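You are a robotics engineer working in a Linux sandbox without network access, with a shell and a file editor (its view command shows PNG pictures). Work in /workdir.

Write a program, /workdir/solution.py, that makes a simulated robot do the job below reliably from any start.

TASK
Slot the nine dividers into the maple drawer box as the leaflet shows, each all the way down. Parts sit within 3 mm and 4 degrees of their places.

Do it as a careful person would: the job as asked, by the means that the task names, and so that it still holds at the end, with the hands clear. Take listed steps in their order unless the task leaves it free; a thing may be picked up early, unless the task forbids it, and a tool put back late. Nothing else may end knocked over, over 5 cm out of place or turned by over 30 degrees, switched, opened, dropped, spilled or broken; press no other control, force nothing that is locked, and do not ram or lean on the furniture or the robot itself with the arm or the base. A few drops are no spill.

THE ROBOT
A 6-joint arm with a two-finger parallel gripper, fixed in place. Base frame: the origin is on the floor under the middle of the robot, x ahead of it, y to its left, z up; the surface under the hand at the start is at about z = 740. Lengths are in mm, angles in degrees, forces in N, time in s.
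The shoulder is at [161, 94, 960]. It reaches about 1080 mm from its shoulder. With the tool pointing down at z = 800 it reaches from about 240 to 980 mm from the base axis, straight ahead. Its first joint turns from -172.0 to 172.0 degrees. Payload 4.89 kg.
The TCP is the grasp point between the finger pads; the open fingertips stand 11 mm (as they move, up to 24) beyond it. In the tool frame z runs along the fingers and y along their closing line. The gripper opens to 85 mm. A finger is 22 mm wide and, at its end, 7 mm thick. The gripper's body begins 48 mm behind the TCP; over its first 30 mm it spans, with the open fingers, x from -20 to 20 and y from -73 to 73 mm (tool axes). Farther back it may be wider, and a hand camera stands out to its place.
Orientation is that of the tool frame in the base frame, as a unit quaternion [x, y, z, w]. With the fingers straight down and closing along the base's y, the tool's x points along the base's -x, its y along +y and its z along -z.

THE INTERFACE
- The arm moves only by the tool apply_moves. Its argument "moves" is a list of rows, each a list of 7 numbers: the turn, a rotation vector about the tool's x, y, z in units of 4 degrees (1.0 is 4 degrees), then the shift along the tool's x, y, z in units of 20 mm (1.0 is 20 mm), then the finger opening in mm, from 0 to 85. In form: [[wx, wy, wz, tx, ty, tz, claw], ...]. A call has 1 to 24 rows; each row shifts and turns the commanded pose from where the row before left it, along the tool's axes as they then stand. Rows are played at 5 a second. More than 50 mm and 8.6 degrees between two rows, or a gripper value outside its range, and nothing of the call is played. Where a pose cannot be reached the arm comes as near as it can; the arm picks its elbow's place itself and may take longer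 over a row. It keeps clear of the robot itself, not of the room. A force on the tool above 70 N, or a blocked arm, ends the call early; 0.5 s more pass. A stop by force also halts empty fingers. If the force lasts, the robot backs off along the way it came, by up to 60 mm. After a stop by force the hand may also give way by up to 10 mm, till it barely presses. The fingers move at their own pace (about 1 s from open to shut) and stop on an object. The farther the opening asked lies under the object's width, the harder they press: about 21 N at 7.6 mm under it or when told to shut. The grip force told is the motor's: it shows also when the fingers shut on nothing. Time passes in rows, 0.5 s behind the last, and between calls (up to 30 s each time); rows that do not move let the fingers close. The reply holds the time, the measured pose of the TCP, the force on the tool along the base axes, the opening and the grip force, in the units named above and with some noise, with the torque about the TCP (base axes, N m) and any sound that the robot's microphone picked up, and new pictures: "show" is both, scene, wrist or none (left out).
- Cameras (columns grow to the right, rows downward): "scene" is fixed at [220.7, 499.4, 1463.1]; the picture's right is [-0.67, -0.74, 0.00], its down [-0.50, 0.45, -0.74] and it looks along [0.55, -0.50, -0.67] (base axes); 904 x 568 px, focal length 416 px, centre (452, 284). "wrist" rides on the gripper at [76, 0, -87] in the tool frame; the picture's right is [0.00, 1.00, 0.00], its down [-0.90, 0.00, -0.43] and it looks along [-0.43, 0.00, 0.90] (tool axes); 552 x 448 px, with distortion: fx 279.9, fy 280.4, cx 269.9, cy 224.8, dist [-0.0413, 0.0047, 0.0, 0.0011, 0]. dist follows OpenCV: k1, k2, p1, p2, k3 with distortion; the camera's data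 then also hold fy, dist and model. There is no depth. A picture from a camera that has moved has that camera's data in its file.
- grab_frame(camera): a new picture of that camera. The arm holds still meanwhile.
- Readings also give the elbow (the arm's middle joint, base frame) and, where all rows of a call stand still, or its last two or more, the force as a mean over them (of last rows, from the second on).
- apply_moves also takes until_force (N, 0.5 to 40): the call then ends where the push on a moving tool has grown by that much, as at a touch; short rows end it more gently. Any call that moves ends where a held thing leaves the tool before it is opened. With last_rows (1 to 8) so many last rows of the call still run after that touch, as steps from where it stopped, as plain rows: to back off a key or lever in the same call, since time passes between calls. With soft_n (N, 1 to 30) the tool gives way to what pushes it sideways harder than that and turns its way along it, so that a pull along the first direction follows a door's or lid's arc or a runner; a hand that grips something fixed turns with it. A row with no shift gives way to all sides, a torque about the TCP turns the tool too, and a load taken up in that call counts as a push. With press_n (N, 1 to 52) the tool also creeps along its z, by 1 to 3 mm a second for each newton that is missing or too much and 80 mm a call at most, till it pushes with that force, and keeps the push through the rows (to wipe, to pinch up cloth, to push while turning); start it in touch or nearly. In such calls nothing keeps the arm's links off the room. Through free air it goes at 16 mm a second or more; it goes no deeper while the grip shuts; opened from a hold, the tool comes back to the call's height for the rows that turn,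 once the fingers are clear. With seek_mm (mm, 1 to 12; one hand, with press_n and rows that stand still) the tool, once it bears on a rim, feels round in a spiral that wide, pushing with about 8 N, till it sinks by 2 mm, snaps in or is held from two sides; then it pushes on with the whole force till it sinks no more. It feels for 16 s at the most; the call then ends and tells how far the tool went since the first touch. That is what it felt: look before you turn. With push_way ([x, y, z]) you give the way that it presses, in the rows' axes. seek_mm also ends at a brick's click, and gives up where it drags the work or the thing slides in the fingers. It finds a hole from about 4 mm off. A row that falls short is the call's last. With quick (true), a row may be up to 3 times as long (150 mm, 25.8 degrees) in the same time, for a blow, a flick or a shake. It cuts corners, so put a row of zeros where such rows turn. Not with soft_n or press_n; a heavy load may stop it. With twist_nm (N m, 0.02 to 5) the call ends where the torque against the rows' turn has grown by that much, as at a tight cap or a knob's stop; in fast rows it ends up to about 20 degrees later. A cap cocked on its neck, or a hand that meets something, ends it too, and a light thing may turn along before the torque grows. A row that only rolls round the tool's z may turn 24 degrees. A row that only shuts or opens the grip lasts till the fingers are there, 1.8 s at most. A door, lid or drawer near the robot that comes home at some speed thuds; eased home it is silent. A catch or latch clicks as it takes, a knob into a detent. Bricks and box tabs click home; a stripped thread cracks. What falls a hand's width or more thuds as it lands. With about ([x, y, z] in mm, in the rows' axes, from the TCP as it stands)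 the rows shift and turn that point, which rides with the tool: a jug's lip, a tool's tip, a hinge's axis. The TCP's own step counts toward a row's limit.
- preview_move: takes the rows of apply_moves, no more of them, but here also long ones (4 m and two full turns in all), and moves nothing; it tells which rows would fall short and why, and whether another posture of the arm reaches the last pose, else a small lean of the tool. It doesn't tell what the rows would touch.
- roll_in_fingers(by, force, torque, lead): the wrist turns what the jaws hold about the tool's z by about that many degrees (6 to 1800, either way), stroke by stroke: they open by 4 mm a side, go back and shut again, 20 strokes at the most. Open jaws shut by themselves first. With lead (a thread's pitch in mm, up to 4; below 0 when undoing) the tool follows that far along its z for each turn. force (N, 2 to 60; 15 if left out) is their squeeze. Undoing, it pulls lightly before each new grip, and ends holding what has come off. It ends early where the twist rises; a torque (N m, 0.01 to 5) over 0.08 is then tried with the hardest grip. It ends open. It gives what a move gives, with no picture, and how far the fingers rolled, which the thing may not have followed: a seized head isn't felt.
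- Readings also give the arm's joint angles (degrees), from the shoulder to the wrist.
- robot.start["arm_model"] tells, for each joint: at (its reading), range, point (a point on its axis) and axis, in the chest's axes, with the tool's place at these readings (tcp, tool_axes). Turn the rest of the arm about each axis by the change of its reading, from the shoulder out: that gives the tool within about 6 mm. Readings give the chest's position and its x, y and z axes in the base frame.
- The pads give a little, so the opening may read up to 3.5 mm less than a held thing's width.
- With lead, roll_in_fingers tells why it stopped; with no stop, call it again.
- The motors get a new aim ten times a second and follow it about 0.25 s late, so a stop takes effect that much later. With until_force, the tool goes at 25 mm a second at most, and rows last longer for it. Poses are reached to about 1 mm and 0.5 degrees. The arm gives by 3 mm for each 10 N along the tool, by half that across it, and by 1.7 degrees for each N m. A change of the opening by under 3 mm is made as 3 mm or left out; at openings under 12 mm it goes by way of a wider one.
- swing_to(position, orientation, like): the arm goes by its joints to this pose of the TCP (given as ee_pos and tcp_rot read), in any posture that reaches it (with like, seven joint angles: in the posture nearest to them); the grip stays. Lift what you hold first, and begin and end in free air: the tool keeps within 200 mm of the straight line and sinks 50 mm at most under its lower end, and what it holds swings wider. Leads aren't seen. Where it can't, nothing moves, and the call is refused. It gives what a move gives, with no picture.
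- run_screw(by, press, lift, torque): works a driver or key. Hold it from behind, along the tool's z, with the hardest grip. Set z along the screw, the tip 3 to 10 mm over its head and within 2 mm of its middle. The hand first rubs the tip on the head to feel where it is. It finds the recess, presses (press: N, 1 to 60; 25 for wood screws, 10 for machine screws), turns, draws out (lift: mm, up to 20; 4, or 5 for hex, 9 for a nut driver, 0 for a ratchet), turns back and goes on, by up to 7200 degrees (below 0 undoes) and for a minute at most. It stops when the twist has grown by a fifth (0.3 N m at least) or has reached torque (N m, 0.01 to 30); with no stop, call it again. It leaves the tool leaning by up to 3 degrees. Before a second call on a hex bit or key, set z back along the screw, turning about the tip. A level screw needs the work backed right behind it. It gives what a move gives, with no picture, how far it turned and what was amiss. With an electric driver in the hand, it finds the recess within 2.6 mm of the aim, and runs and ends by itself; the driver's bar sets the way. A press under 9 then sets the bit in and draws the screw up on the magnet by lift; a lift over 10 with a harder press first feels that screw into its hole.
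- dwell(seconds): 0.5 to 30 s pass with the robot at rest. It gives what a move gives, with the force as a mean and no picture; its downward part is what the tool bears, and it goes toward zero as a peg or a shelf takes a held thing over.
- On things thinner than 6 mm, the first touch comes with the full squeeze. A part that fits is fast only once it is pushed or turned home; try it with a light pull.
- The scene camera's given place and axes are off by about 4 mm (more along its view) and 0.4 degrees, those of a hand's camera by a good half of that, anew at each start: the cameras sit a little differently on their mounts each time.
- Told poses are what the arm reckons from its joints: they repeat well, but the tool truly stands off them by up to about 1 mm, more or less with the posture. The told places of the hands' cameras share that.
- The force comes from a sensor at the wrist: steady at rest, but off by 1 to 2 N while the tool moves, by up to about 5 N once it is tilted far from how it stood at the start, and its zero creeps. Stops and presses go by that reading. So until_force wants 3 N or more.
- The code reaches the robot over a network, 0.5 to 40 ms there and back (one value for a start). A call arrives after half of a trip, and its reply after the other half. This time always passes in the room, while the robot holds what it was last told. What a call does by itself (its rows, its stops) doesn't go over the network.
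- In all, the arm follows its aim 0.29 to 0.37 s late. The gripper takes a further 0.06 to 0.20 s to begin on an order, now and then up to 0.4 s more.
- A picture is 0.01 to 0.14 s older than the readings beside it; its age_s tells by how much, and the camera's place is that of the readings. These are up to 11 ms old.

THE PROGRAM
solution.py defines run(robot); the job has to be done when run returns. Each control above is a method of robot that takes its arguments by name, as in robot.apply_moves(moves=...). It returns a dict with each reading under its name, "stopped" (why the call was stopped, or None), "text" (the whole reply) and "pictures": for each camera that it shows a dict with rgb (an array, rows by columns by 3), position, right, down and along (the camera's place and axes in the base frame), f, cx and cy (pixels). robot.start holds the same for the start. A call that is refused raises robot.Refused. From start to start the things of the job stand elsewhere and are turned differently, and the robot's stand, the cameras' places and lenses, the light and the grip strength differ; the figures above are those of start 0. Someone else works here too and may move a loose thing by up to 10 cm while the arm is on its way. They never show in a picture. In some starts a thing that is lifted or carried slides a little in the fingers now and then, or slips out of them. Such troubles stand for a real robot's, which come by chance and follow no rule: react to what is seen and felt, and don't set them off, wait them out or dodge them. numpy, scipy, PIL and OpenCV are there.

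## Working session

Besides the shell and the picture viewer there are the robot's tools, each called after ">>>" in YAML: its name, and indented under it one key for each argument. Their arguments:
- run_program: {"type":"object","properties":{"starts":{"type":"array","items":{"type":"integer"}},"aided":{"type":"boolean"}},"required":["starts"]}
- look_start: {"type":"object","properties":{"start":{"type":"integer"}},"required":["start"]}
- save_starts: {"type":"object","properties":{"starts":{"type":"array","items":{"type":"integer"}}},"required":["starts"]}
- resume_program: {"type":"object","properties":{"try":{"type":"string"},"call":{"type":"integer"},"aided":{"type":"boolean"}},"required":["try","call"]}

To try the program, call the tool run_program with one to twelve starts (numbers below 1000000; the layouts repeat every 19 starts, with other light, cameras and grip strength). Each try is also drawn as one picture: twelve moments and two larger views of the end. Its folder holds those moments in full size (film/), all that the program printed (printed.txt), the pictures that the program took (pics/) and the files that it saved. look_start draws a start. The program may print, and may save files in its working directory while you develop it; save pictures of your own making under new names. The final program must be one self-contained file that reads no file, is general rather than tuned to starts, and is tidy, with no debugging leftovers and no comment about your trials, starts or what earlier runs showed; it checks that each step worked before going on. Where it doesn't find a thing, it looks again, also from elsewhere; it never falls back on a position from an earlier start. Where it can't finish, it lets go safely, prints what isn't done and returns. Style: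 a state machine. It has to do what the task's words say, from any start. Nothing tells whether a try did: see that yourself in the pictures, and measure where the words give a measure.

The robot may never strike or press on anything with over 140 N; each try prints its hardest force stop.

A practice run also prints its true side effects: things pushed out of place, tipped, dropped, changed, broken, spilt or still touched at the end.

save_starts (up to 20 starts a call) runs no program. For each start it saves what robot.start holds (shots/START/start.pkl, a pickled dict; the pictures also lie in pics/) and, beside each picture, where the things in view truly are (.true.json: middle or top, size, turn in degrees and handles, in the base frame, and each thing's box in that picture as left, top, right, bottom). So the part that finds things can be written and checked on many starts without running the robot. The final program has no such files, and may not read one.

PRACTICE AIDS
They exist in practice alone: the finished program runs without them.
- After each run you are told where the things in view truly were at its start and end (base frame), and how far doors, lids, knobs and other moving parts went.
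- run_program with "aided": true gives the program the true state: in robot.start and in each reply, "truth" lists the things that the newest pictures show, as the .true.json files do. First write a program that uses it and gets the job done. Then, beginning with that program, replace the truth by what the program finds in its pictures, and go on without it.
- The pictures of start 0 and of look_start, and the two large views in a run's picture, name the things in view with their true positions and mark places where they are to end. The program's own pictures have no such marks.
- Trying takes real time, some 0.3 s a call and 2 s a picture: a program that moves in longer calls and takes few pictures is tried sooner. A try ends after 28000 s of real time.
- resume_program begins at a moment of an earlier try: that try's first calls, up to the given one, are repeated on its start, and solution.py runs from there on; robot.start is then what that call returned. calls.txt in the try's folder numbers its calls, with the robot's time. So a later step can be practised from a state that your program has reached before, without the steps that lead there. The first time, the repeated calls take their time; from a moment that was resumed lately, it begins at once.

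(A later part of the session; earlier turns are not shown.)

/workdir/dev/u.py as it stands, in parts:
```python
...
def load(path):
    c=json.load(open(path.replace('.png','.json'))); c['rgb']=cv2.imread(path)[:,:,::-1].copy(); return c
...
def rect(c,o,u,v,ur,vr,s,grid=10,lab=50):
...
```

View /workdir/v/a.png

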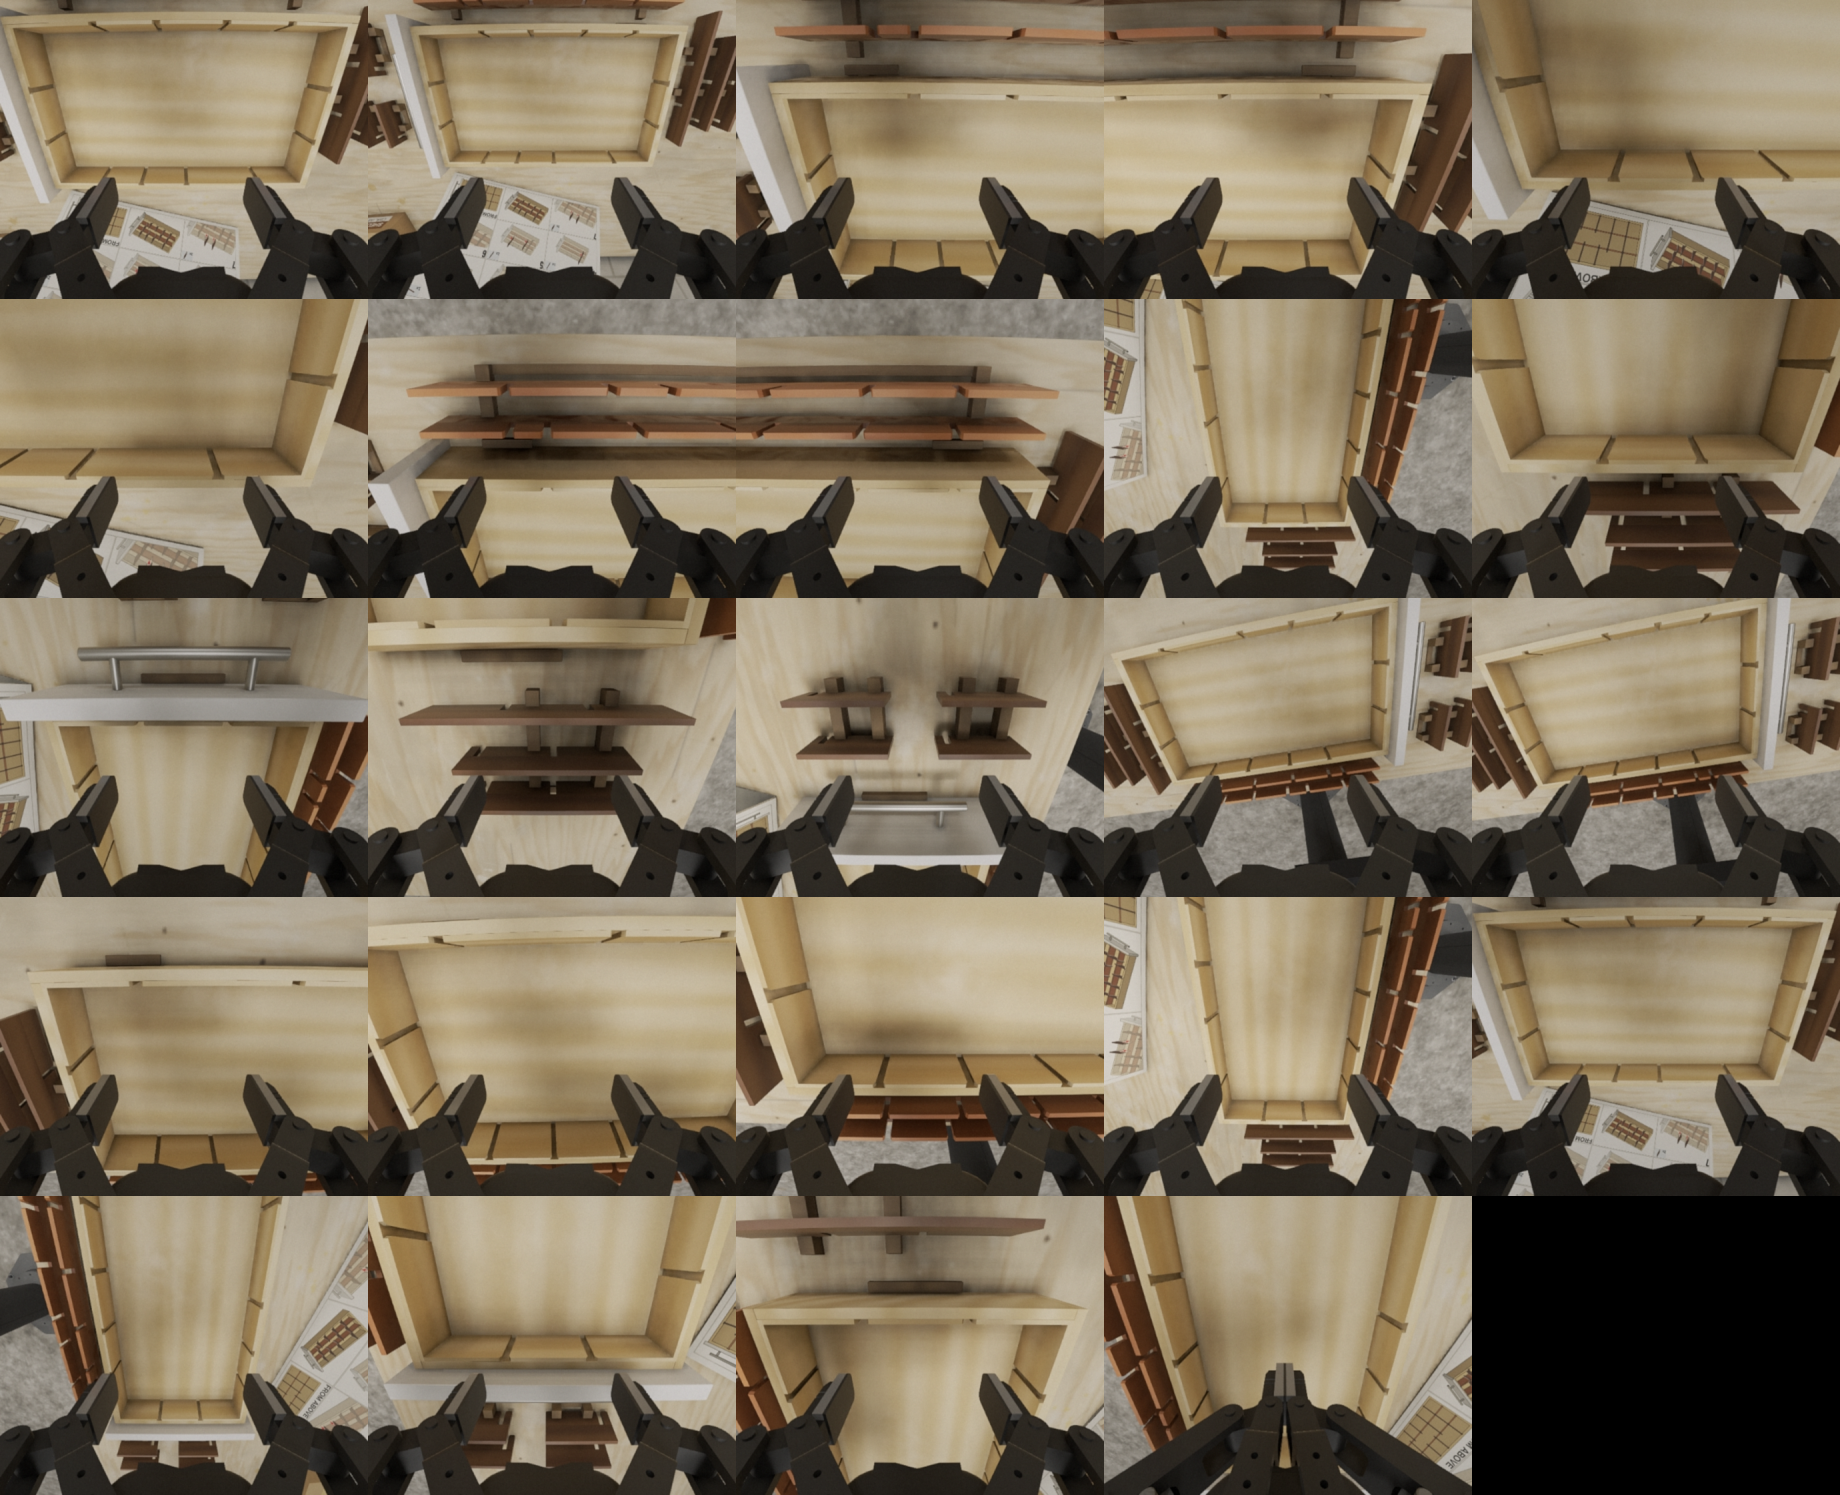

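View /workdir/v/b.png

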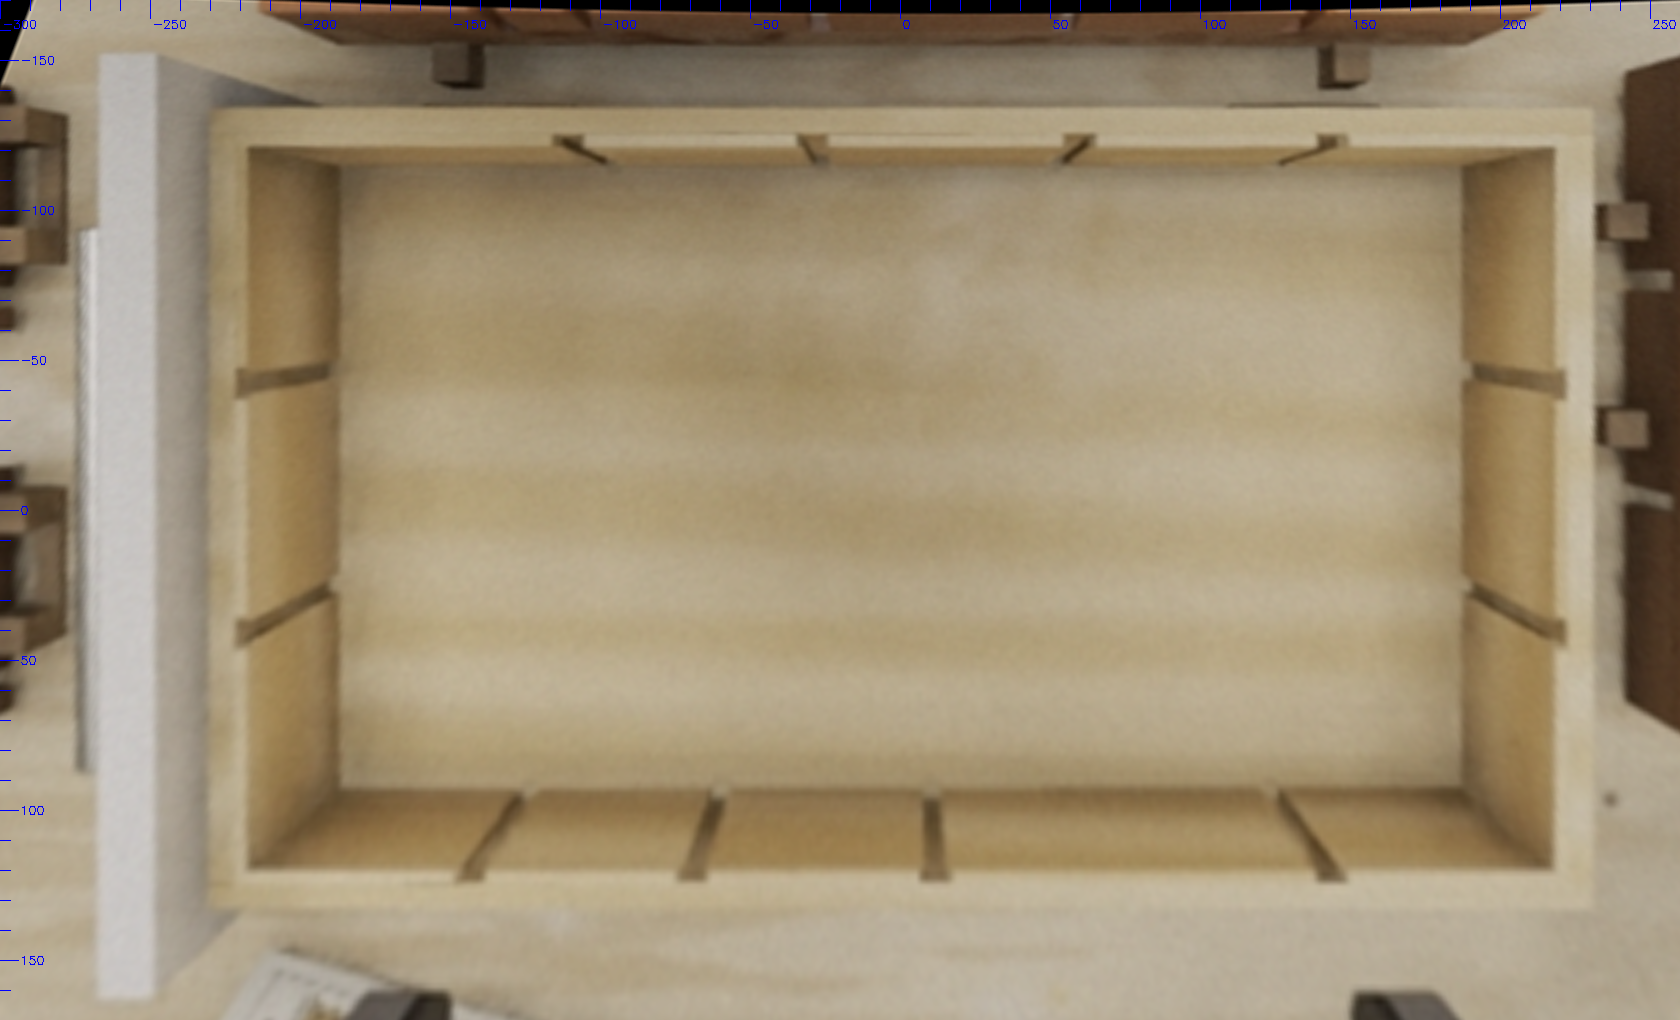

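```bash
cd /workdir; cat > solution.py <<'EOF'
import numpy as np, pickle
from scipy.spatial.transform import Rotation as Ro
def run(robot):
    st={'r':robot.start}
    log=[]
    def pose():
        r=st['r']; return np.array(r['ee_pos']),Ro.from_quat(r['tcp_rot'])
    def goto(p,R,g=85,show=None,**kw):
        p=np.array(p,float)
        p0,R0=pose()
        rv=(R0.inv()*R).as_rotvec(degrees=True)
        n=int(max(1,np.ceil(np.linalg.norm(p-p0)/45),np.ceil(np.linalg.norm(rv)/8)))
        rows=[];Rc=R0
        for i in range(n):
            t=Rc.inv().apply((p-p0)/n)
            rows.append([*(rv/n/4),*(t/20),g])
            Rc=Rc*Ro.from_rotvec(rv/n,degrees=True)
        if not kw: rows+=[[0,0,0,0,0,0,g]]*2
        for i in range(0,len(rows),24):
            st['r']=robot.apply_moves(moves=[[float(v) for v in r] for r in rows[i:i+24]],**kw)
        print('goto',p,st['r']['ee_pos'],st['r']['tcp_rot'],st['r']['ft_force'],st['r']['grip_width'],st['r']['grip_force'],st['r']['stopped'])
    def snap():
        r=robot.grab_frame(camera='wrist'); log.append({**st['r'],'pictures':r['pictures']}); return r
    D=Ro.from_quat([0,1,0,0])
    def T(yaw,pitch=0): return Ro.from_euler('z',yaw,degrees=True)*D*Ro.from_euler('y',pitch,degrees=True)
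    A=np.array
    goto([700,-200,1000],T(90),g=0)
    goto([700,-360,830],T(90,-30),g=0); snap()
    goto([630,-340,830],T(90,-30),g=0); snap()
    goto([700,-360,950],T(90,0),g=0)
    goto([700,200,950],T(0,0),g=0)
    goto([700,560,900],T(-90,0),g=0)
    goto([700,550,830],T(-90,-30),g=0); snap()
    goto([700,560,920],T(-90,0),g=0)
    goto([700,420,920],T(90,0),g=0)
    goto([700,390,850],T(90,-20),g=0); snap()
    goto([700,390,950],T(0,0),g=0)
    goto([500,220,850],T(0,-20),g=0); snap()
    goto([500,0,850],T(0,-20),g=0); snap()
    goto([500,0,900],T(0,0),g=0)
    goto([800,122,900],T(0,0),g=0)
    goto([830,122,830],T(0,-20),g=0); snap()
    goto([830,122,900],T(0,0),g=0)
    for k in range(4):
        goto([700,400,850],T(0),g=24); r=snap(); print(r['pictures']['wrist']['position'],r['pictures']['wrist']['right'],r['pictures']['wrist']['along'])
    goto([700,400,802],T(0),g=24); snap()
    goto([700,400,802],T(0),g=0); 
    goto([700,400,802],T(0),g=0); snap()
    goto([700,400,900],T(0),g=0); snap()
    print(st['r']['text'])
    print(robot.dwell(seconds=1)['text'])
    r=robot.grab_frame(camera='scene'); print(r['truth'])
    pickle.dump(log,open('log.pkl','wb'))
EOF
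```

```text
(no output)
```

>>> run_program:
  starts: [0]
  aided: true

```text
start 0: the program ran to its end; ended at 58 s after 42 calls; force stops 0; side effects: org cross0 is still touched; picture: runs/006_start0/film.png
truly, at the start (base frame, mm): long divider middle [562.0, 110.0, 773.0], turned -90.0 degrees; long divider middle [526.0, 110.0, 773.0], turned 90.0 degrees; full cross divider middle [700.0, 400.0, 773.0], turned 0.0 degrees; medium cross divider middle [700.0, 450.0, 773.0], turned 0.0 degrees; medium cross divider middle [700.0, 500.0, 773.0], turned 0.0 degrees; short cross divider middle [630.0, -245.0, 773.0], turned 0.0 degrees; short cross divider middle [630.0, -300.0, 773.0], turned 0.0 degrees; short cross divider middle [780.0, -245.0, 773.0], turned 0.0 degrees; short cross divider middle [780.0, -300.0, 773.0], turned 0.0 degrees
truly, at the end (base frame, mm): long divider middle [562.0, 110.0, 773.0], turned -90.0 degrees; long divider middle [526.0, 110.0, 773.0], turned 90.0 degrees; full cross divider middle [701.0, 400.0, 870.0], turned 0.0 degrees; medium cross divider middle [700.0, 450.0, 773.0], turned 0.0 degrees; medium cross divider middle [700.0, 500.0, 773.0], turned 0.0 degrees; short cross divider middle [630.0, -245.0, 773.0], turned 0.0 degrees; short cross divider middle [630.0, -300.0, 773.0], turned 0.0 degrees; short cross divider middle [780.0, -245.0, 773.0], turned 0.0 degrees; short cross divider middle [780.0, -300.0, 773.0], turned 0.0 degrees; maple drawer box middle [735.0, 82.0, 789.0], turned -90.0 degrees
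 None
goto [700. 400. 802.] [699.4, 400.3, 802.4] [0.0, 1.0, 0.002, 0.001] [0.1, -0.3, 0.3] 6.1 19.7 None
goto [700. 400. 900.] [700.5, 400.4, 899.5] [-0.001, 1.0, -0.001, 0.0] [0.7, 0.2, -1.2] 6.1 19.7 None
time_s: 56.7
ee_pos: [700.5, 400.4, 899.5]
tcp_rot: [-0.001, 1.0, -0.001, 0.0]
ft_force: [0.7, 0.2, -1.2]
mean force: [0.39, 0.04, -0.88]
moment: [-0.02, 0.09, -0.01]
grip_width: 6.1
grip_force: 19.7
joint angles: [21.8, 40.8, 0.0, 70.2, 110.9, 90.1, 21.7]
elbow: [315.0, 109.8, 1282.1]
joints allow a turn about the tool's z of: [150.0, -190.0]
chest position: [0.0, -0.1, 959.9]
chest axes: [[1.0, 0.0, 0.0], [0.0, 1.0, 0.0], [0.0, 0.0, 1.0]]
time_s: 58.3
ee_pos: [700.5, 400.4, 899.3]
tcp_rot: [-0.001, 1.0, -0.001, 0.0]
ft_force: [0.9, 0.2, -1.4]
mean force: [0.77, 0.17, -1.38]
moment: [-0.02, 0.14, -0.01]
grip_width: 6.1
grip_force: 19.3
joint angles: [21.8, 40.8, 0.0, 70.2, 110.9, 90.1, 21.7]
elbow: [315.0, 109.8, 1282.1]
chest position: [0.0, -0.1, 959.9]
chest axes: [[1.0, 0.0, 0.0], [0.0, 1.0, 0.0], [0.0, 0.0, 1.0]]
[{'name': 'long divider', 'centre': [562.0, 110.0, 773.0], 'size': [446.0, 6.0, 56.0], 'yaw': -90.0, 'tilt': 0, 'foot_top_z': [745.0, 801.0]}, {'name': 'long divider', 'centre': [526.0, 110.0, 773.0], 'size': [446.0, 6.0, 56.0], 'yaw': 90.0, 'tilt': 0, 'foot_top_z': [745.0, 801.0]}, {'name': 'full cross divider', 'centre': [701.0, 400.0, 870.0], 'size': [250.0, 6.0, 56.0], 'yaw': 0.0, 'tilt': 0, 'foot_top_z': [842.0, 898.0]}, {'name': 'medium cross divider', 'centre': [700.0, 450.0, 773.0], 'size': [181.0, 6.0, 56.0], 'yaw': 0.0, 'tilt': 0, 'foot_top_z': [745.0, 801.0]}, {'name': 'medium cross divider', 'centre': [700.0, 500.0, 773.0], 'size': [181.0, 6.0, 56.0], 'yaw': 0.0, 'tilt': 0, 'foot_top_z': [745.0, 801.0]}, {'name': 'short cross divider', 'centre':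 [630.0, -245.0, 773.0], 'size': [97.0, 6.0, 56.0], 'yaw': 0.0, 'tilt': 0, 'foot_top_z': [745.0, 801.0]}, {'name': 'short cross divider', 'centre': [630.0, -300.0, 773.0], 'size': [97.0, 6.0, 56.0], 'yaw': 0.0, 'tilt': 0, 'foot_top_z': [745.0, 801.0]}, {'name': 'short cross divider', 'centre': [780.0, -245.0, 773.0], 'size': [97.0, 6.0, 56.0], 'yaw': 0.0, 'tilt': 0, 'foot_top_z': [745.0, 801.0]}, {'name': 'short cross divider', 'centre': [780.0, -300.0, 773.0], 'size': [97.0, 6.0, 56.0], 'yaw': 0.0, 'tilt': 0, 'foot_top_z': [745.0, 801.0]}, {'name': 'maple drawer box', 'centre': [735.0, 82.0, 789.0], 'size': [522.0, 296.0, 98.0], 'yaw': -90.0, 'tilt': 0, 'foot_top_z': [740.0, 838.0]}]
```

```bash
cd /workdir; cut -c1-150 runs/006_start0/printed.txt | sed -n 19,32p; cat > dev/r1.py <<'EOF'
import sys; sys.path.insert(0,'dev')
from u import *
L=pickle.load(open('runs/006_start0/log.pkl','rb'))
C=[l['pictures']['wrist'] for l in L]
ims=[C[i]['rgb'][:,:,::-1] for i in [1,2,6,10,11,13]]
cv2.imwrite('v/a.png',np.vstack([np.hstack(ims[i:i+3]) for i in range(0,len(ims),3)]))
def g(im): return (255*(im/255.)**0.6).astype(np.uint8)
a=g(rect(C[1],[630,-303,773],[1,0,0],[0,0,-1],(-60,60),(-40,35),6))
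b=g(rect(C[2],[700,503,773],[1,0,0],[0,0,-1],(-100,100),(-40,35),6))
c=g(rect(C[3],[700,397,773],[1,0,0],[0,0,-1],(-140,140),(-40,35),6))
W=1680
pad=lambda im:np.pad(im,((0,0),(0,W-im.shape[1]),(0,0)))
cv2.imwrite('v/b.png',np.vstack([pad(a),pad(b),pad(c)]))
EOF
python3 dev/r1.py
```

```text
[625.8 400.7 937.5] [8.9e-03 1.0e+00 8.0e-04] [ 0.4271 -0.0031 -0.9042]
goto [700. 400. 850.] [700.7, 400.6, 850.4] [0.0, 1.0, 0.001, -0.001] [1.4, -0.6, -1.3] 24.1 0.0 None
[624.9 400.8 937.4] [6.0e-04 1.0e+00 1.4e-03] [ 0.4271  0.001  -0.9042]
goto [700. 400. 850.] [699.9, 399.7, 849.2] [0.0, 1.0, -0.003, 0.002] [0.3, -0.2, 0.1] 24.1 0.0 None
[623.9 400.6 936.3] [ 6.0e-04  1.0e+00 -4.5e-03] [ 0.4332 -0.0043 -0.9013]
goto [700. 400. 850.] [700.1, 399.8, 850.4] [0.0, 1.0, 0.001, -0.001] [0.4, -0.5, -0.3] 24.1 0.1 None
[624.3 400.  937.7] [2.0e-04 1.0e+00 1.1e-03] [ 0.4273  0.001  -0.9041]
goto [700. 400. 802.] [699.6, 400.3, 801.4] [0.0, 1.0, 0.001, -0.002] [-0.3, -0.2, 0.0] 24.1 0.1 None
goto [700. 400. 802.] [700.0, 399.6, 802.4] [-0.001, 1.0, -0.003, 0.002] [0.3, 0.1, 0.2] 6.1 19.5 None
goto [700. 400. 802.] [699.4, 400.3, 802.4] [0.0, 1.0, 0.002, 0.001] [0.1, -0.3, 0.3] 6.1 19.7 None
goto [700. 400. 900.] [700.5, 400.4, 899.5] [-0.001, 1.0, -0.001, 0.0] [0.7, 0.2, -1.2] 6.1 19.7 None
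time_s: 56.7
ee_pos: [700.5, 400.4, 899.5]
tcp_rot: [-0.001, 1.0, -0.001, 0.0]
```

View /workdir/v/a.png

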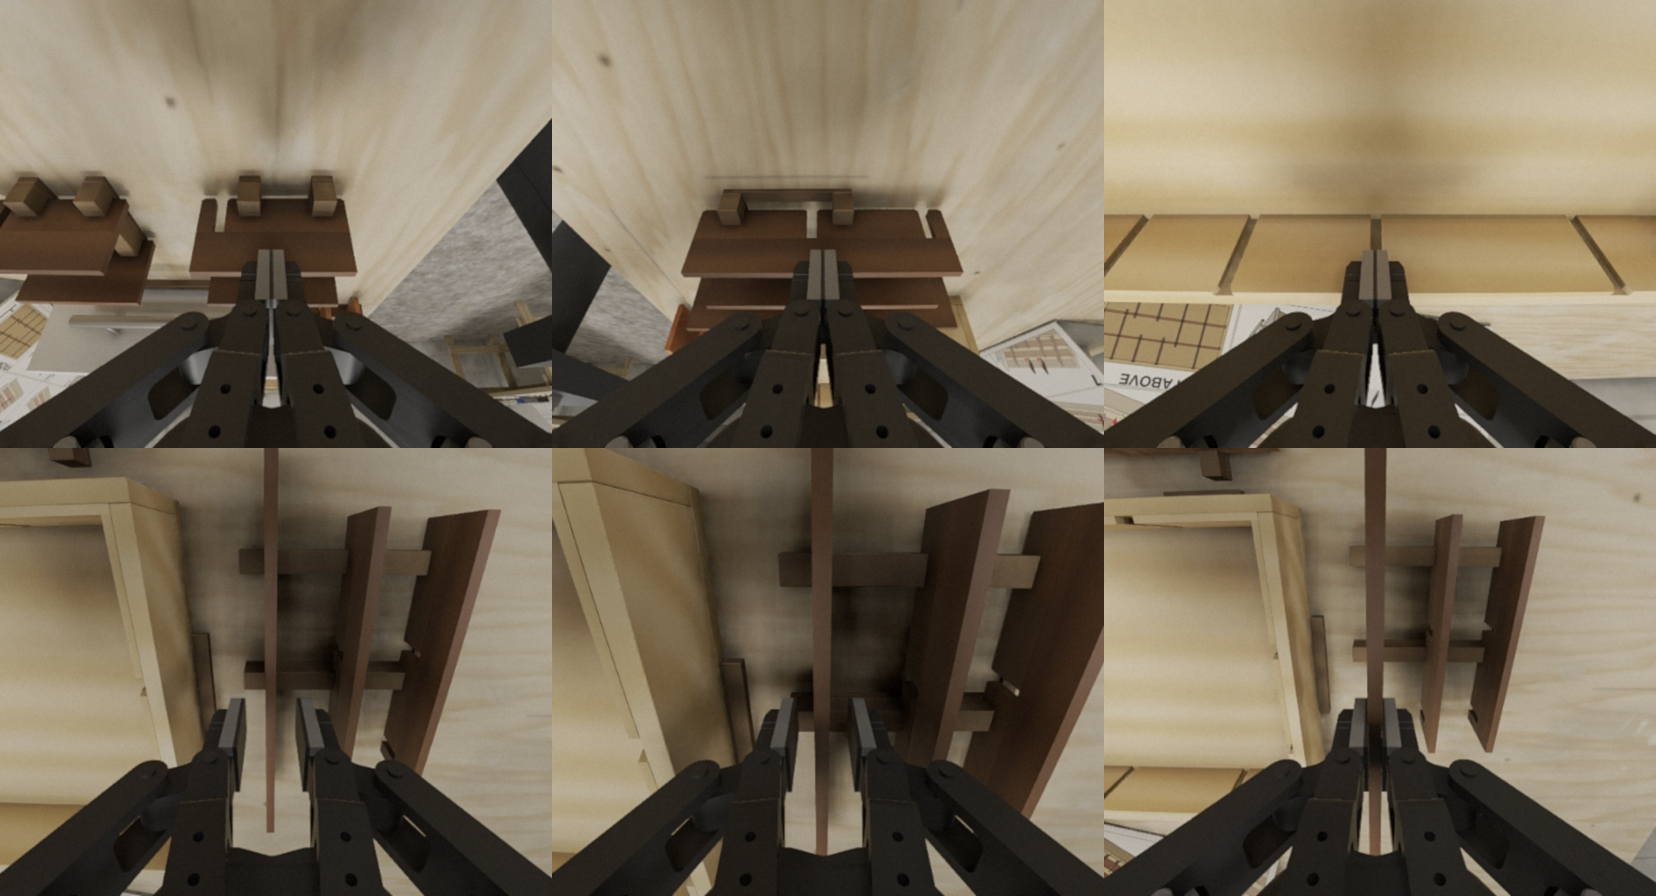

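View /workdir/v/b.png

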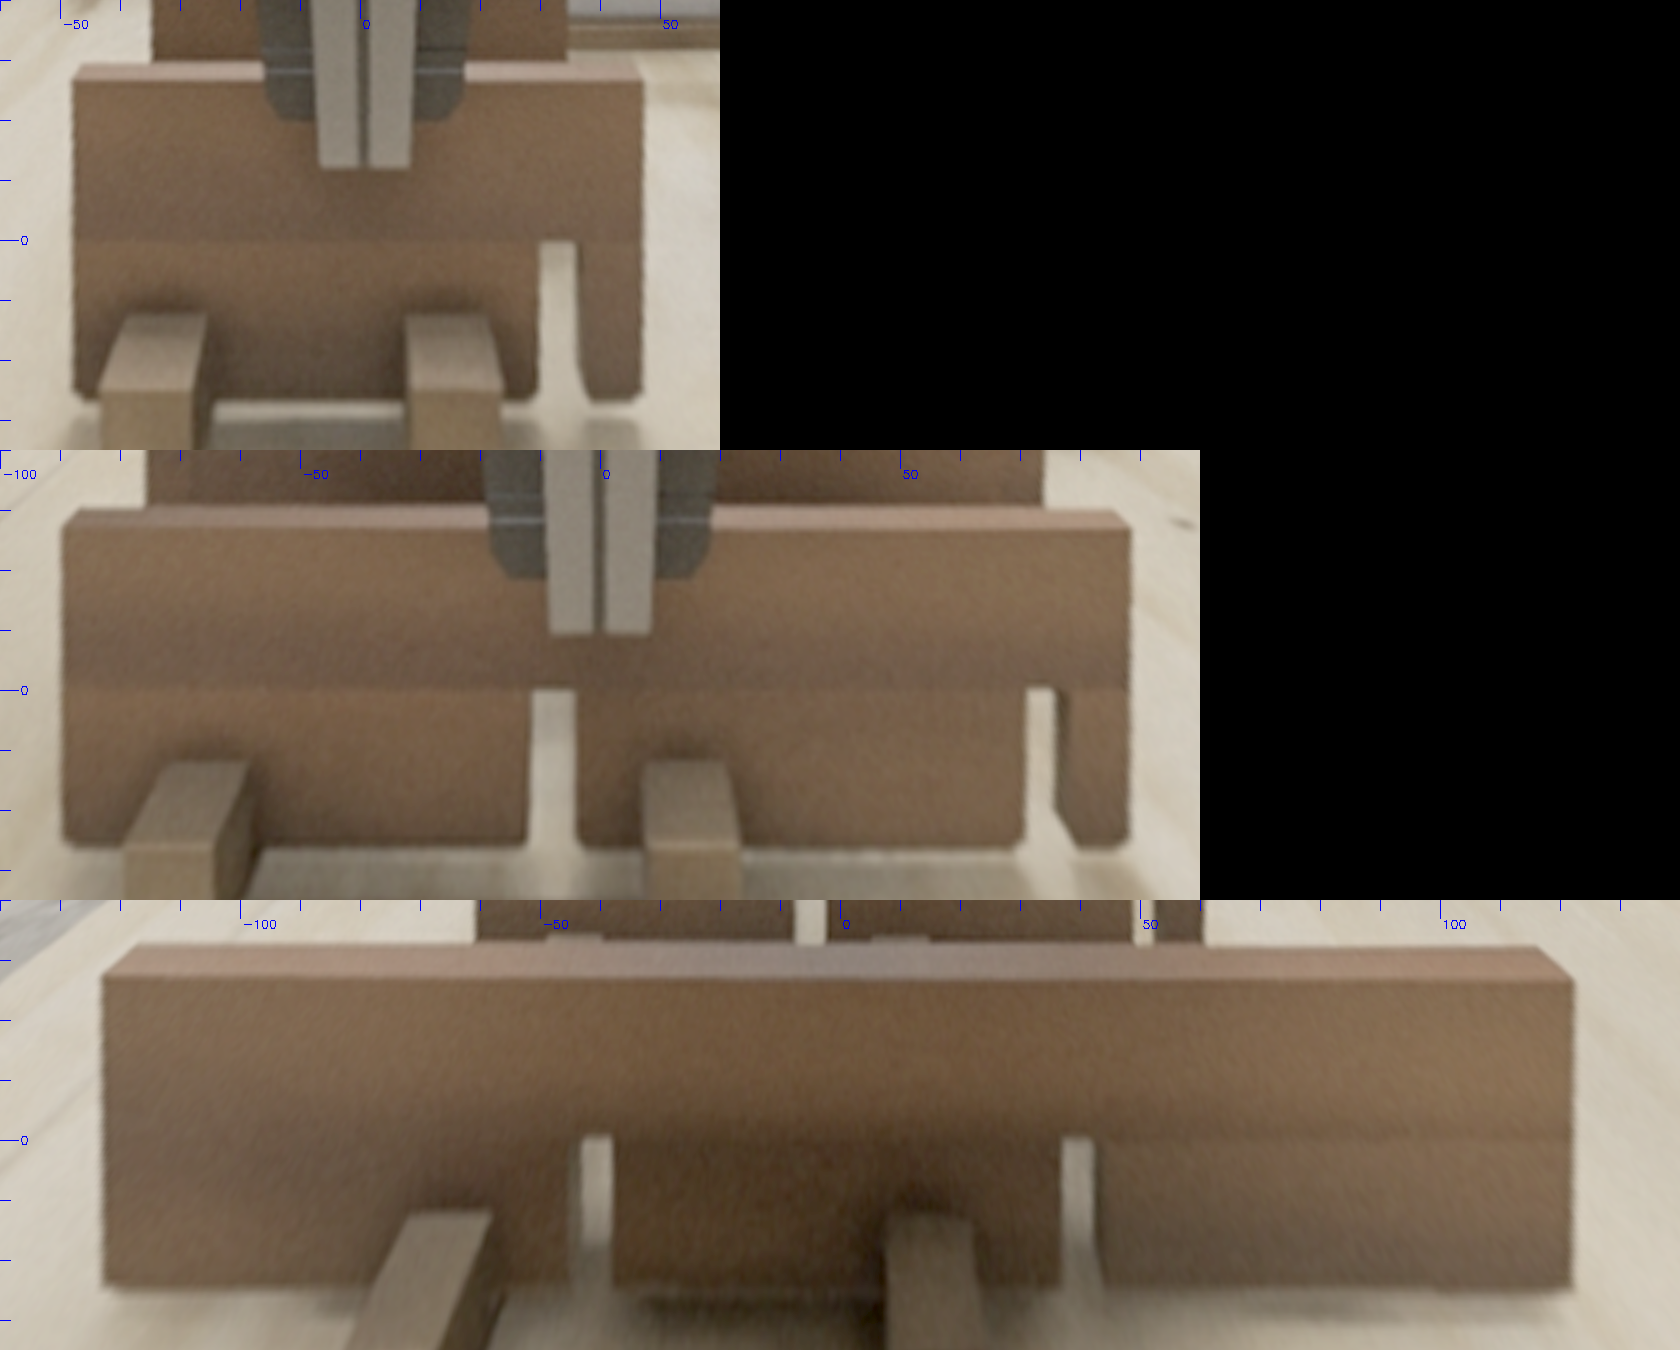

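```bash
cd /workdir; cat > solution.py <<'EOF'
import numpy as np, pickle
from scipy.spatial.transform import Rotation as Ro
np.set_printoptions(precision=2,suppress=True,linewidth=160)
D=Ro.from_quat([0,1,0,0])
def T(yaw,pitch=0): return Ro.from_euler('z',yaw,degrees=True)*D*Ro.from_euler('y',pitch,degrees=True)
A=np.array
def run(robot):
    st={'r':robot.start,'p':A(robot.start['ee_pos']),'yaw':0.,'pitch':0.}
    st['R']=Ro.from_quat(robot.start['tcp_rot'])
    log=[]
    def goto(p,yaw,g,pitch=0,step=45,tail=2,**kw):
        p=A(p,float); p0=st['p']; y0=st['yaw']; t0=st['pitch']
        n=int(max(1,np.ceil(np.linalg.norm(p-p0)/step),np.ceil(np.hypot(yaw-y0,pitch-t0)/8)))
        rows=[];Rc=st['R']
        for i in range(1,n+1):
            Rn=T(y0+(yaw-y0)*i/n,t0+(pitch-t0)*i/n)
            rows.append([*((Rc.inv()*Rn).as_rotvec(degrees=True)/4),*(Rc.inv().apply((p-p0)/n)/20),g]); Rc=Rn
        if not kw: rows+=[[0,0,0,0,0,0,g]]*tail
        st.update(p=p,yaw=yaw,pitch=pitch,R=Rc)
        for i in range(0,len(rows),24):
            r=st['r']=robot.apply_moves(moves=[[float(v) for v in r] for r in rows[i:i+24]],**kw)
            if r['stopped']:
                d=(p-p0)/max(1e-6,np.linalg.norm(p-p0)); st['p']=p0+d*((A(r['ee_pos'])-p0)@d); break
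        e=(Ro.from_quat(r['tcp_rot'])*Rc.inv()).as_rotvec(degrees=True)
        extra=[l for l in r['text'].split('\n') if l.split(':')[0] not in('time_s','ee_pos','tcp_rot','ft_force','moment','grip_width','grip_force','joint angles','elbow','chest position','chest axes','mean force','joints allow a turn about the tool\'s z of')]
        print(r['time_s'],p,yaw,'err',A(r['ee_pos'])-p,e,'F',r['ft_force'],r['moment'],r['grip_width'],r['grip_force'],[x[:100] for x in extra])
        return r
    def snap(tag,cam='wrist'):
        r=robot.grab_frame(camera=cam); log.append({**st['r'],'pictures':r['pictures'],'truth':r['truth'],'tag':tag}); return r['truth']
    def near(tr,name,p):
        c=[t for t in tr if t['name'].startswith(name)]
        return min(c,key=lambda t:np.linalg.norm(A(t['centre'])-p)) if c else None
    goto([720,110,1100],0,0)
    tr=snap('over')
    B=A(near(tr,'maple',0)['centre'])+[0,28,0]; B[2]=0
    for k in range(3): goto([720,110,1100],0,0)
    goto(B+[0,0,1000],0,0); snap('cal')
    goto(B+[0,0,950],80,0); snap('cal')
    goto(B+[0,0,950],-80,0); snap('cal')
    plan=[('long',[-173,0],-90,[-41.5,0],-90,0),('long',[-209,0],90,[41.5,0],-90,0),('full',[-35,290],0,[0,145],0,0),
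          ('medium',[-35,340],0,[-34.5,60],0,15),('medium',[-35,390],180,[34.5,-145],0,-15),
          ('short',[-105,-355],0,[-76.5,-30],0,0),('short',[-105,-410],0,[-76.5,-110],0,0),
          ('short',[45,-355],-180,[76.5,12],0,0),('short',[45,-410],-180,[76.5,-70],0,0)]
    for k,(name,src,y0,dst,y1,off) in enumerate(plan):
        print('=====',k,name)
        s=B+[*src,773]
        goto([s[0],s[1],930],y0,24); tr=snap(f'look{k}')
        t=near(tr,name,s); print(t); s=A(t['centre'])
        ax=lambda y:A([np.cos(np.radians(y)),np.sin(np.radians(y)),0])
        g=s+ax(y0)*off
        goto([g[0],g[1],850],y0,22); tr=snap(f'pre{k}')
        t=near(tr,name,s)
        if np.linalg.norm(A(t['centre'])-s)>1.5:
            print('MOVED',t); s=A(t['centre']); g=s+ax(y0)*off; goto([g[0],g[1],850],y0,22)
        goto([g[0],g[1],s[2]+30],y0,22)
        goto(st['p'],y0,0,tail=5); snap(f'grip{k}')
        goto([g[0],g[1],905],y0,0)
        tr=snap(f'lift{k}'); t=near(tr,name,st['p']); print(t and (A(t['centre'])-st['r']['ee_pos'],t['yaw'],t['tilt']))
        d=B+[*dst,0]+ax(y1)*off
        goto([d[0],d[1],905],y1,0)
        r=goto([d[0],d[1],878],y1,0)
        tr=snap(f'hover{k}'); snap(f'hovers{k}','scene'); t=near(tr,name,st['p']); print(t and (A(t['centre'])-st['r']['ee_pos'],t['yaw'],t['tilt']))
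        if r['grip_width']<3:
            print('LOST',tr); continue
        r=goto([d[0],d[1],862],y1,0,step=4,until_force=8)
        r=goto([d[0],d[1],840],y1,0,step=6,until_force=10)
        r=goto([d[0],d[1],806],y1,0,step=6,until_force=12)
        tr=snap(f'in{k}'); print(near(tr,name,st['p']))
        goto(st['p'],y1,20,tail=4)
        goto([d[0],d[1],930],y1,20)
        tr=snap(f'done{k}'); print(near(tr,name,d+[0,0,780]))
    goto(B+[0,0,1050],0,0); snap('end')
    pickle.dump(log,open('log.pkl','wb'))
EOF
```

```text
(no output)
```

>>> run_program:
  starts: [0]
  aided: true

```text
start 0: the program ran to its end; ended at 202 s after 165 calls; force stops 0; side effects: none; picture: runs/007_start0/film.png
truly, at the start (base frame, mm): long divider middle [562.0, 110.0, 773.0], turned -90.0 degrees; long divider middle [526.0, 110.0, 773.0], turned 90.0 degrees; full cross divider middle [700.0, 400.0, 773.0], turned 0.0 degrees; medium cross divider middle [700.0, 450.0, 773.0], turned 0.0 degrees; medium cross divider middle [700.0, 500.0, 773.0], turned 0.0 degrees; short cross divider middle [630.0, -245.0, 773.0], turned 0.0 degrees; short cross divider middle [630.0, -300.0, 773.0], turned 0.0 degrees; short cross divider middle [780.0, -245.0, 773.0], turned 0.0 degrees; short cross divider middle [780.0, -300.0, 773.0], turned 0.0 degrees
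truly, at the end (base frame, mm): long divider middle [693.0, 108.0, 780.0], turned -90.0 degrees; long divider middle [801.0, 114.0, 790.0], turned -102.0 degrees; full cross divider middle [740.0, 256.0, 821.0], turned 2.0 degrees; medium cross divider middle [703.0, 167.0, 810.0], turned -2.0 degrees; medium cross divider middle [713.0, 398.0, 789.0], turned -56.0 degrees; short cross divider middle [630.0, -245.0, 773.0], turned 0.0 degrees; short cross divider middle [630.0, -300.0, 773.0], turned 0.0 degrees; short cross divider middle [780.0, -245.0, 773.0], turned 0.0 degrees; maple drawer box middle [735.0, 81.0, 789.0], turned -90.0 degrees
0, 98.0], 'yaw': -90.0, 'tilt': 0, 'foot_top_z': [740.0, 838.0]}]
===== 8 short
184.0 [ 780. -300.  930.] -180 err [174.1 468.8 -17.8] [-0.91 -1.3  97.37] F [0.1, 0.1, -0.3] [-0.04, 0.01, -0.01] 24.1 0.1 []
{'name': 'short cross divider', 'centre': [630.0, -300.0, 773.0], 'size': [97.0, 6.0, 56.0], 'yaw': 0.0, 'tilt': 0, 'foot_top_z': [745.0, 801.0]}
186.0 [ 630. -300.  850.] -180 err [345.6 320.9 -18. ] [-0.91 -1.3  97.37] F [0.3, 0.8, -0.4] [-0.11, 0.05, 0.0] 20.7 0.0 []
187.5 [ 630. -300.  803.] -180 err [346.6 321.4 -16.8] [-0.91 -1.43 97.37] F [-2.1, 1.4, 4.1] [-0.02, 0.01, 0.02] 20.7 0.0 []
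189.8 [ 630. -300.  803.] -180 err [346.8 321.5 -17.6] [-0.91 -1.43 97.37] F [1.1, 0.4, -0.6] [-0.05, 0.15, -0.01] 0.0 17.3 []
191.6 [ 630. -300.  905.] -180 err [344.4 320.6 -17.8] [-0.91 -1.43 97.37] F [1.1, 0.3, -0.3] [-0.04, 0.15, -0.02] 0.0 16.9 []
(array([-344.4, -320.6, -114.2]), 0.0, 0)
198.0 [811.5  40.  905. ] 0 err [-198.   116.   -25.7] [-0.91 -1.17 97.38] F [0.7, -0.4, -1.1] [0.07, 0.09, 0.0] 0.0 16.9 []
199.3 [811.5  40.  878. ] 0 err [-198.1  116.1  -25.6] [-0.91 -1.17 97.38] F [0.8, 0.4, -0.3] [-0.05, 0.09, 0.0] 0.0 16.9 []
(array([  16.6, -401.1,  -79.4]), 0.0, 0)
LOST [{'name': 'long divider', 'centre': [693.0, 108.0, 780.0], 'size': [446.0, 6.0, 56.0], 'yaw': -90.0, 'tilt': 1, 'foot_top_z': [752.0, 808.0]}, {'name': 'long divider', 'centre': [801.0, 114.0, 790.0], 'size': [446.0, 6.0, 56.0], 'yaw': -102.0, 'tilt': 80, 'foot_top_z': [751.0, 828.0]}, {'name': 'full cross divider', 'centre': [740.0, 256.0, 821.0], 'size': [250.0, 6.0, 56.0], 'yaw': 2.0, 'tilt': 14, 'foot_top_z': [763.0, 878.0]}, {'name': 'medium cross divider', 'centre': [703.0, 167.0, 810.0], 'size': [181.0, 6.0, 56.0], 'yaw': -2.0, 'tilt': 10, 'foot_top_z': [768.0, 852.0]}, {'name': 'medium cross divider', 'centre': [713.0, 398.0, 789.0], 'size': [181.0, 6.0, 56.0], 'yaw': -56.0, 'tilt': 78, 'foot_top_z': [746.0, 832.0]}, {'name': 'short cross divider', 'centre': [630.0, -245.0, 773.0], 'size': [97.0, 6.0, 56.0], 'yaw': 0.0, 'tilt': 0, 'foot_top_z': [745.0, 801.0]}, {'name': 'short cross divider', 'centre': [630.0, -300.0, 773.0], 'size': [97.0, 6.0, 56.0], 'yaw': 0.0, 'tilt': 0, 'foot_top_z': [745.0, 801.0]}, {'name': 'maple drawer box', 'centre': [735.0, 81.0, 789.0], 'size': [522.0, 296.0, 98.0], 'yaw': -90.0, 'tilt': 0, 'foot_top_z': [740.0, 838.0]}]
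201.5 [ 735.  110. 1050.] 0 err [-184.3  -40.8  -27.7] [-0.91 -1.17 97.38] F [1.0, 0.8, -0.2] [-0.12, 0.15, -0.01] 0.0 17.5 []
```

```bash
cd /workdir; d=$(ls -d runs/* | tail -1); cut -c1-230 $d/printed.txt | head -50
```

```text
3.1 [ 720.  110. 1100.] 0 err [-0.4  0.7  0.6] [ 0.11 -0.11 -0.23] F [0.2, -0.3, -1.1] [0.04, 0.02, 0.01] 0.0 17.2 []
4.5 [ 720.  110. 1100.] 0 err [-0.4  0.7  0.6] [ 0.11 -0.11 -0.23] F [0.4, -0.1, -1.3] [0.02, 0.04, 0.01] 0.0 16.9 []
5.8 [ 720.  110. 1100.] 0 err [-0.4  0.7  0.6] [ 0.11 -0.11 -0.23] F [0.2, -0.2, -1.1] [0.03, 0.01, 0.01] 0.0 17.1 []
7.1 [ 720.  110. 1100.] 0 err [-0.4  0.7  0.6] [ 0.11 -0.11 -0.23] F [0.3, -0.2, -1.1] [0.02, 0.02, 0.01] 0.0 16.9 []
8.8 [ 735.  110. 1000.] 0 err [-0.1  1.   1.1] [ 0.11 -0.11 -0.23] F [0.7, -0.1, -0.4] [-0.01, 0.12, -0.01] 0.0 16.0 []
11.9 [735. 110. 950.] 80 err [-0.2  0.6  0.4] [0.   0.   0.18] F [0.9, -0.4, 0.3] [0.07, 0.11, 0.01] 0.0 16.8 []
17.0 [735. 110. 950.] -80 err [-0.1  0.6  0.5] [-0.01  0.16 -0.02] F [0.8, -0.7, -0.3] [0.07, 0.11, -0.01] 0.0 17.0 []
===== 0 long
19.0 [562. 110. 930.] -90 err [-0.5  0.6  0.2] [-0.16 -0.   -0.08] F [0.3, 0.3, -0.9] [-0.05, 0.04, -0.02] 24.1 0.1 []
{'name': 'long divider', 'centre': [562.0, 110.0, 773.0], 'size': [446.0, 6.0, 56.0], 'yaw': -90.0, 'tilt': 0, 'foot_top_z': [745.0, 801.0]}
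20.5 [562. 110. 850.] -90 err [-0.1  0.5  1. ] [-0.16 -0.   -0.08] F [0.8, -0.5, 0.4] [0.09, 0.11, 0.0] 20.7 0.0 []
22.0 [562. 110. 803.] -90 err [-0.4  0.5  0.8] [-0.16 -0.   -0.08] F [0.5, -0.1, 0.5] [0.0, 0.08, 0.01] 20.7 0.1 []
24.3 [562. 110. 803.] -90 err [-0.4  0.5  0.8] [-0.16 -0.   -0.08] F [0.7, 0.1, 0.5] [-0.03, 0.05, 0.01] 6.1 19.6 []
26.1 [562. 110. 905.] -90 err [-0.6  0.5  1. ] [-0.16 -0.   -0.08] F [0.1, -0.2, -2.2] [0.02, 0.01, -0.01] 6.1 20.4 []
(array([  0.6,  -0.5, -31. ]), -90.0, 0)
27.8 [693.5 110.  905. ] -90 err [-0.3  0.5  0.6] [ 0.16  0.   -0.16] F [0.4, -0.4, -1.3] [0.05, 0.08, -0.01] 6.1 20.3 []
29.1 [693.5 110.  878. ] -90 err [-0.3  0.5  0.6] [ 0.16  0.   -0.16] F [0.6, -0.2, -1.2] [0.03, 0.11, 0.01] 6.1 19.9 []
(array([ -0.2,  -0.5, -30.6]), -90.0, 0)
30.7 [693.5 110.  862. ] -90 err [-0.2  0.7  1.1] [ 0.16  0.   -0.16] F [0.6, 0.1, -1.1] [-0.01, 0.1, 0.02] 6.1 19.9 []
32.3 [693.5 110.  840. ] -90 err [-0.4  0.6  1.2] [ 0.16  0.   -0.16] F [0.5, -0.6, -0.5] [0.08, 0.08, 0.01] 6.1 19.9 []
34.4 [693.5 110.  806. ] -90 err [-0.1  0.3  4.9] [ 0.    0.   -0.16] F [-2.0, -0.5, 8.5] [-0.01, 0.09, -0.01] 6.1 20.8 []
{'name': 'long divider', 'centre': [694.0, 110.0, 780.0], 'size': [446.0, 6.0, 56.0], 'yaw': -90.0, 'tilt': 0, 'foot_top_z': [752.0, 808.0]}
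37.3 [693.5 110.  806. ] -90 err [-0.2  0.3  4.9] [ 0.    0.   -0.16] F [0.5, 0.0, -0.2] [0.01, 0.06, 0.0] 20.1 0.0 []
39.0 [693.5 110.  930. ] -90 err [-0.4  0.4  0.5] [ 0.    0.   -0.16] F [0.3, 0.2, -0.3] [-0.02, 0.04, 0.0] 20.1 0.0 []
{'name': 'long divider', 'centre': [694.0, 110.0, 780.0], 'size': [446.0, 6.0, 56.0], 'yaw': -90.0, 'tilt': 0, 'foot_top_z': [752.0, 808.0]}
===== 1 long
45.5 [526. 110. 930.] 90 err [-0.1  0.5  0.2] [-0.16  0.    0.  ] F [0.8, -0.1, -0.5] [0.04, 0.12, 0.0] 24.1 0.0 []
{'name': 'long divider', 'centre': [526.0, 110.0, 773.0], 'size': [446.0, 6.0, 56.0], 'yaw': 90.0, 'tilt': 0, 'foot_top_z': [745.0, 801.0]}
47.0 [526. 110. 850.] 90 err [-0.5  0.3  0.5] [-0.16  0.    0.  ] F [0.7, -0.2, -0.3] [0.03, 0.1, 0.01] 20.7 0.1 []
48.5 [526. 110. 803.] 90 err [-0.6  0.3  0.3] [-0.16  0.    0.  ] F [0.6, -0.2, 0.3] [0.02, 0.09, 0.0] 20.7 0.1 []
50.9 [526. 110. 803.] 90 err [-0.6  0.3  0.4] [-0.16  0.    0.  ] F [0.9, -0.2, 0.7] [0.02, 0.11, -0.01] 6.1 20.4 []
52.6 [526. 110. 905.] 90 err [-0.4  0.2  0.6] [-0.16  0.    0.  ] F [0.4, -0.2, -1.8] [0.03, 0.05, -0.01] 6.1 20.3 []
(array([  0.4,  -0.2, -30.6]), 90.0, 0)
59.0 [776.5 110.  905. ] -90 err [-0.4  0.6  0.3] [ 0.08  0.24 -0.  ] F [1.2, -0.2, -1.5] [0.03, 0.17, -0.01] 6.1 20.0 []
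60.3 [776.5 110.  878. ] -90 err [-0.1  0.7  0.5] [ 0.08  0.24 -0.  ] F [0.9, -0.6, -0.5] [0.09, 0.11, 0.0] 6.1 20.4 []
(array([ -0.4,   0.3, -30.5]), -90.0, 0)
61.9 [776.5 110.  862. ] -90 err [ 0.  -0.1  1.2] [0.24 0.08 0.16] F [0.3, -2.8, 0.4] [0.16, 0.07, 0.01] 6.1 20.2 []
63.6 [776.5 110.  840. ] -90 err [ 0.  -1.2  7.1] [-0.08  0.24  0.16] F [0.4, -4.4, 0.8] [0.01, 0.06, 0.01] 6.1 20.0 ['stopped in row 4: the force on the tool changed by as much as was asked; the commanded pose now lies']
64.8 [776.5 110.  806. ] -90 err [-0.1 -1.  40.2] [-0.16 -0.    0.08] F [0.6, -3.5, -0.9] [-0.03, 0.11, 0.01] 6.1 20.0 ['stopped in row 3: the force on the tool changed by as much as was asked; the commanded pose now lies']
{'name': 'long divider', 'centre': [777.0, 110.0, 817.0], 'size': [446.0, 6.0, 56.0], 'yaw': -90.0, 'tilt': 5, 'foot_top_z': [769.0, 865.0]}
67.0 [776.5 110.  846.2] -90 err [-0.5  0.8  0.6] [-0.16 -0.   -0.  ] F [1.1, -0.6, 0.0] [0.08, 0.15, 0.0] 20.1 0.0 []
68.5 [776.5 110.  930. ] -90 err [-0.2  0.8  1.1] [ 0.08  0.24 -0.  ] F [1.1, -0.1, -0.3] [0.02, 0.15, -0.02] 20.1 0.1 []
{'name': 'long divider', 'centre': [776.0, 110.0, 817.0], 'size': [446.0, 6.0, 56.0], 'yaw': -90.0, 'tilt': 5, 'foot_top_z': [769.0, 865.0]}
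===== 2 full
72.0 [700. 400. 930.] 0 err [-0.7  1.6  0.4] [0.   0.11 0.11] F [0.6, -0.3, -0.3] [0.04, 0.08, 0.0] 24.1 0.0 []
{'name': 'full cross divider', 'centre': [700.0, 400.0, 773.0], 'size': [250.0, 6.0, 56.0], 'yaw': 0.0, 'tilt': 0, 'foot_top_z': [745.0, 801.0]}
73.5 [700. 400. 850.] 0 err [-0.3  0.5  0.9] [0.   0.11 0.11] F [0.4, 0.0, 0.1] [0.02, 0.05, 0.01] 20.7 0.0 []
75.1 [700. 400. 803.] 0 err [0.2 0.9 0.6] [0.   0.11 0.11] F [0.6, -0.3, 0.0] [0.03, 0.08, 0.0] 20.7 0.0 []
77.4 [700. 400. 803.] 0 err [0.1 0.8 0.6] [0.   0.11 0.11] F [0.2, -1.1, 0.1] [-0.01, 0.06, -0.02] 6.1 19.8 []
79.1 [700. 400. 905.] 0 err [-0.1  0.9  1.2] [0.   0.11 0.11] F [0.4, -0.4, -1.6] [0.04, 0.06, -0.02] 6.1 19.5 []
```

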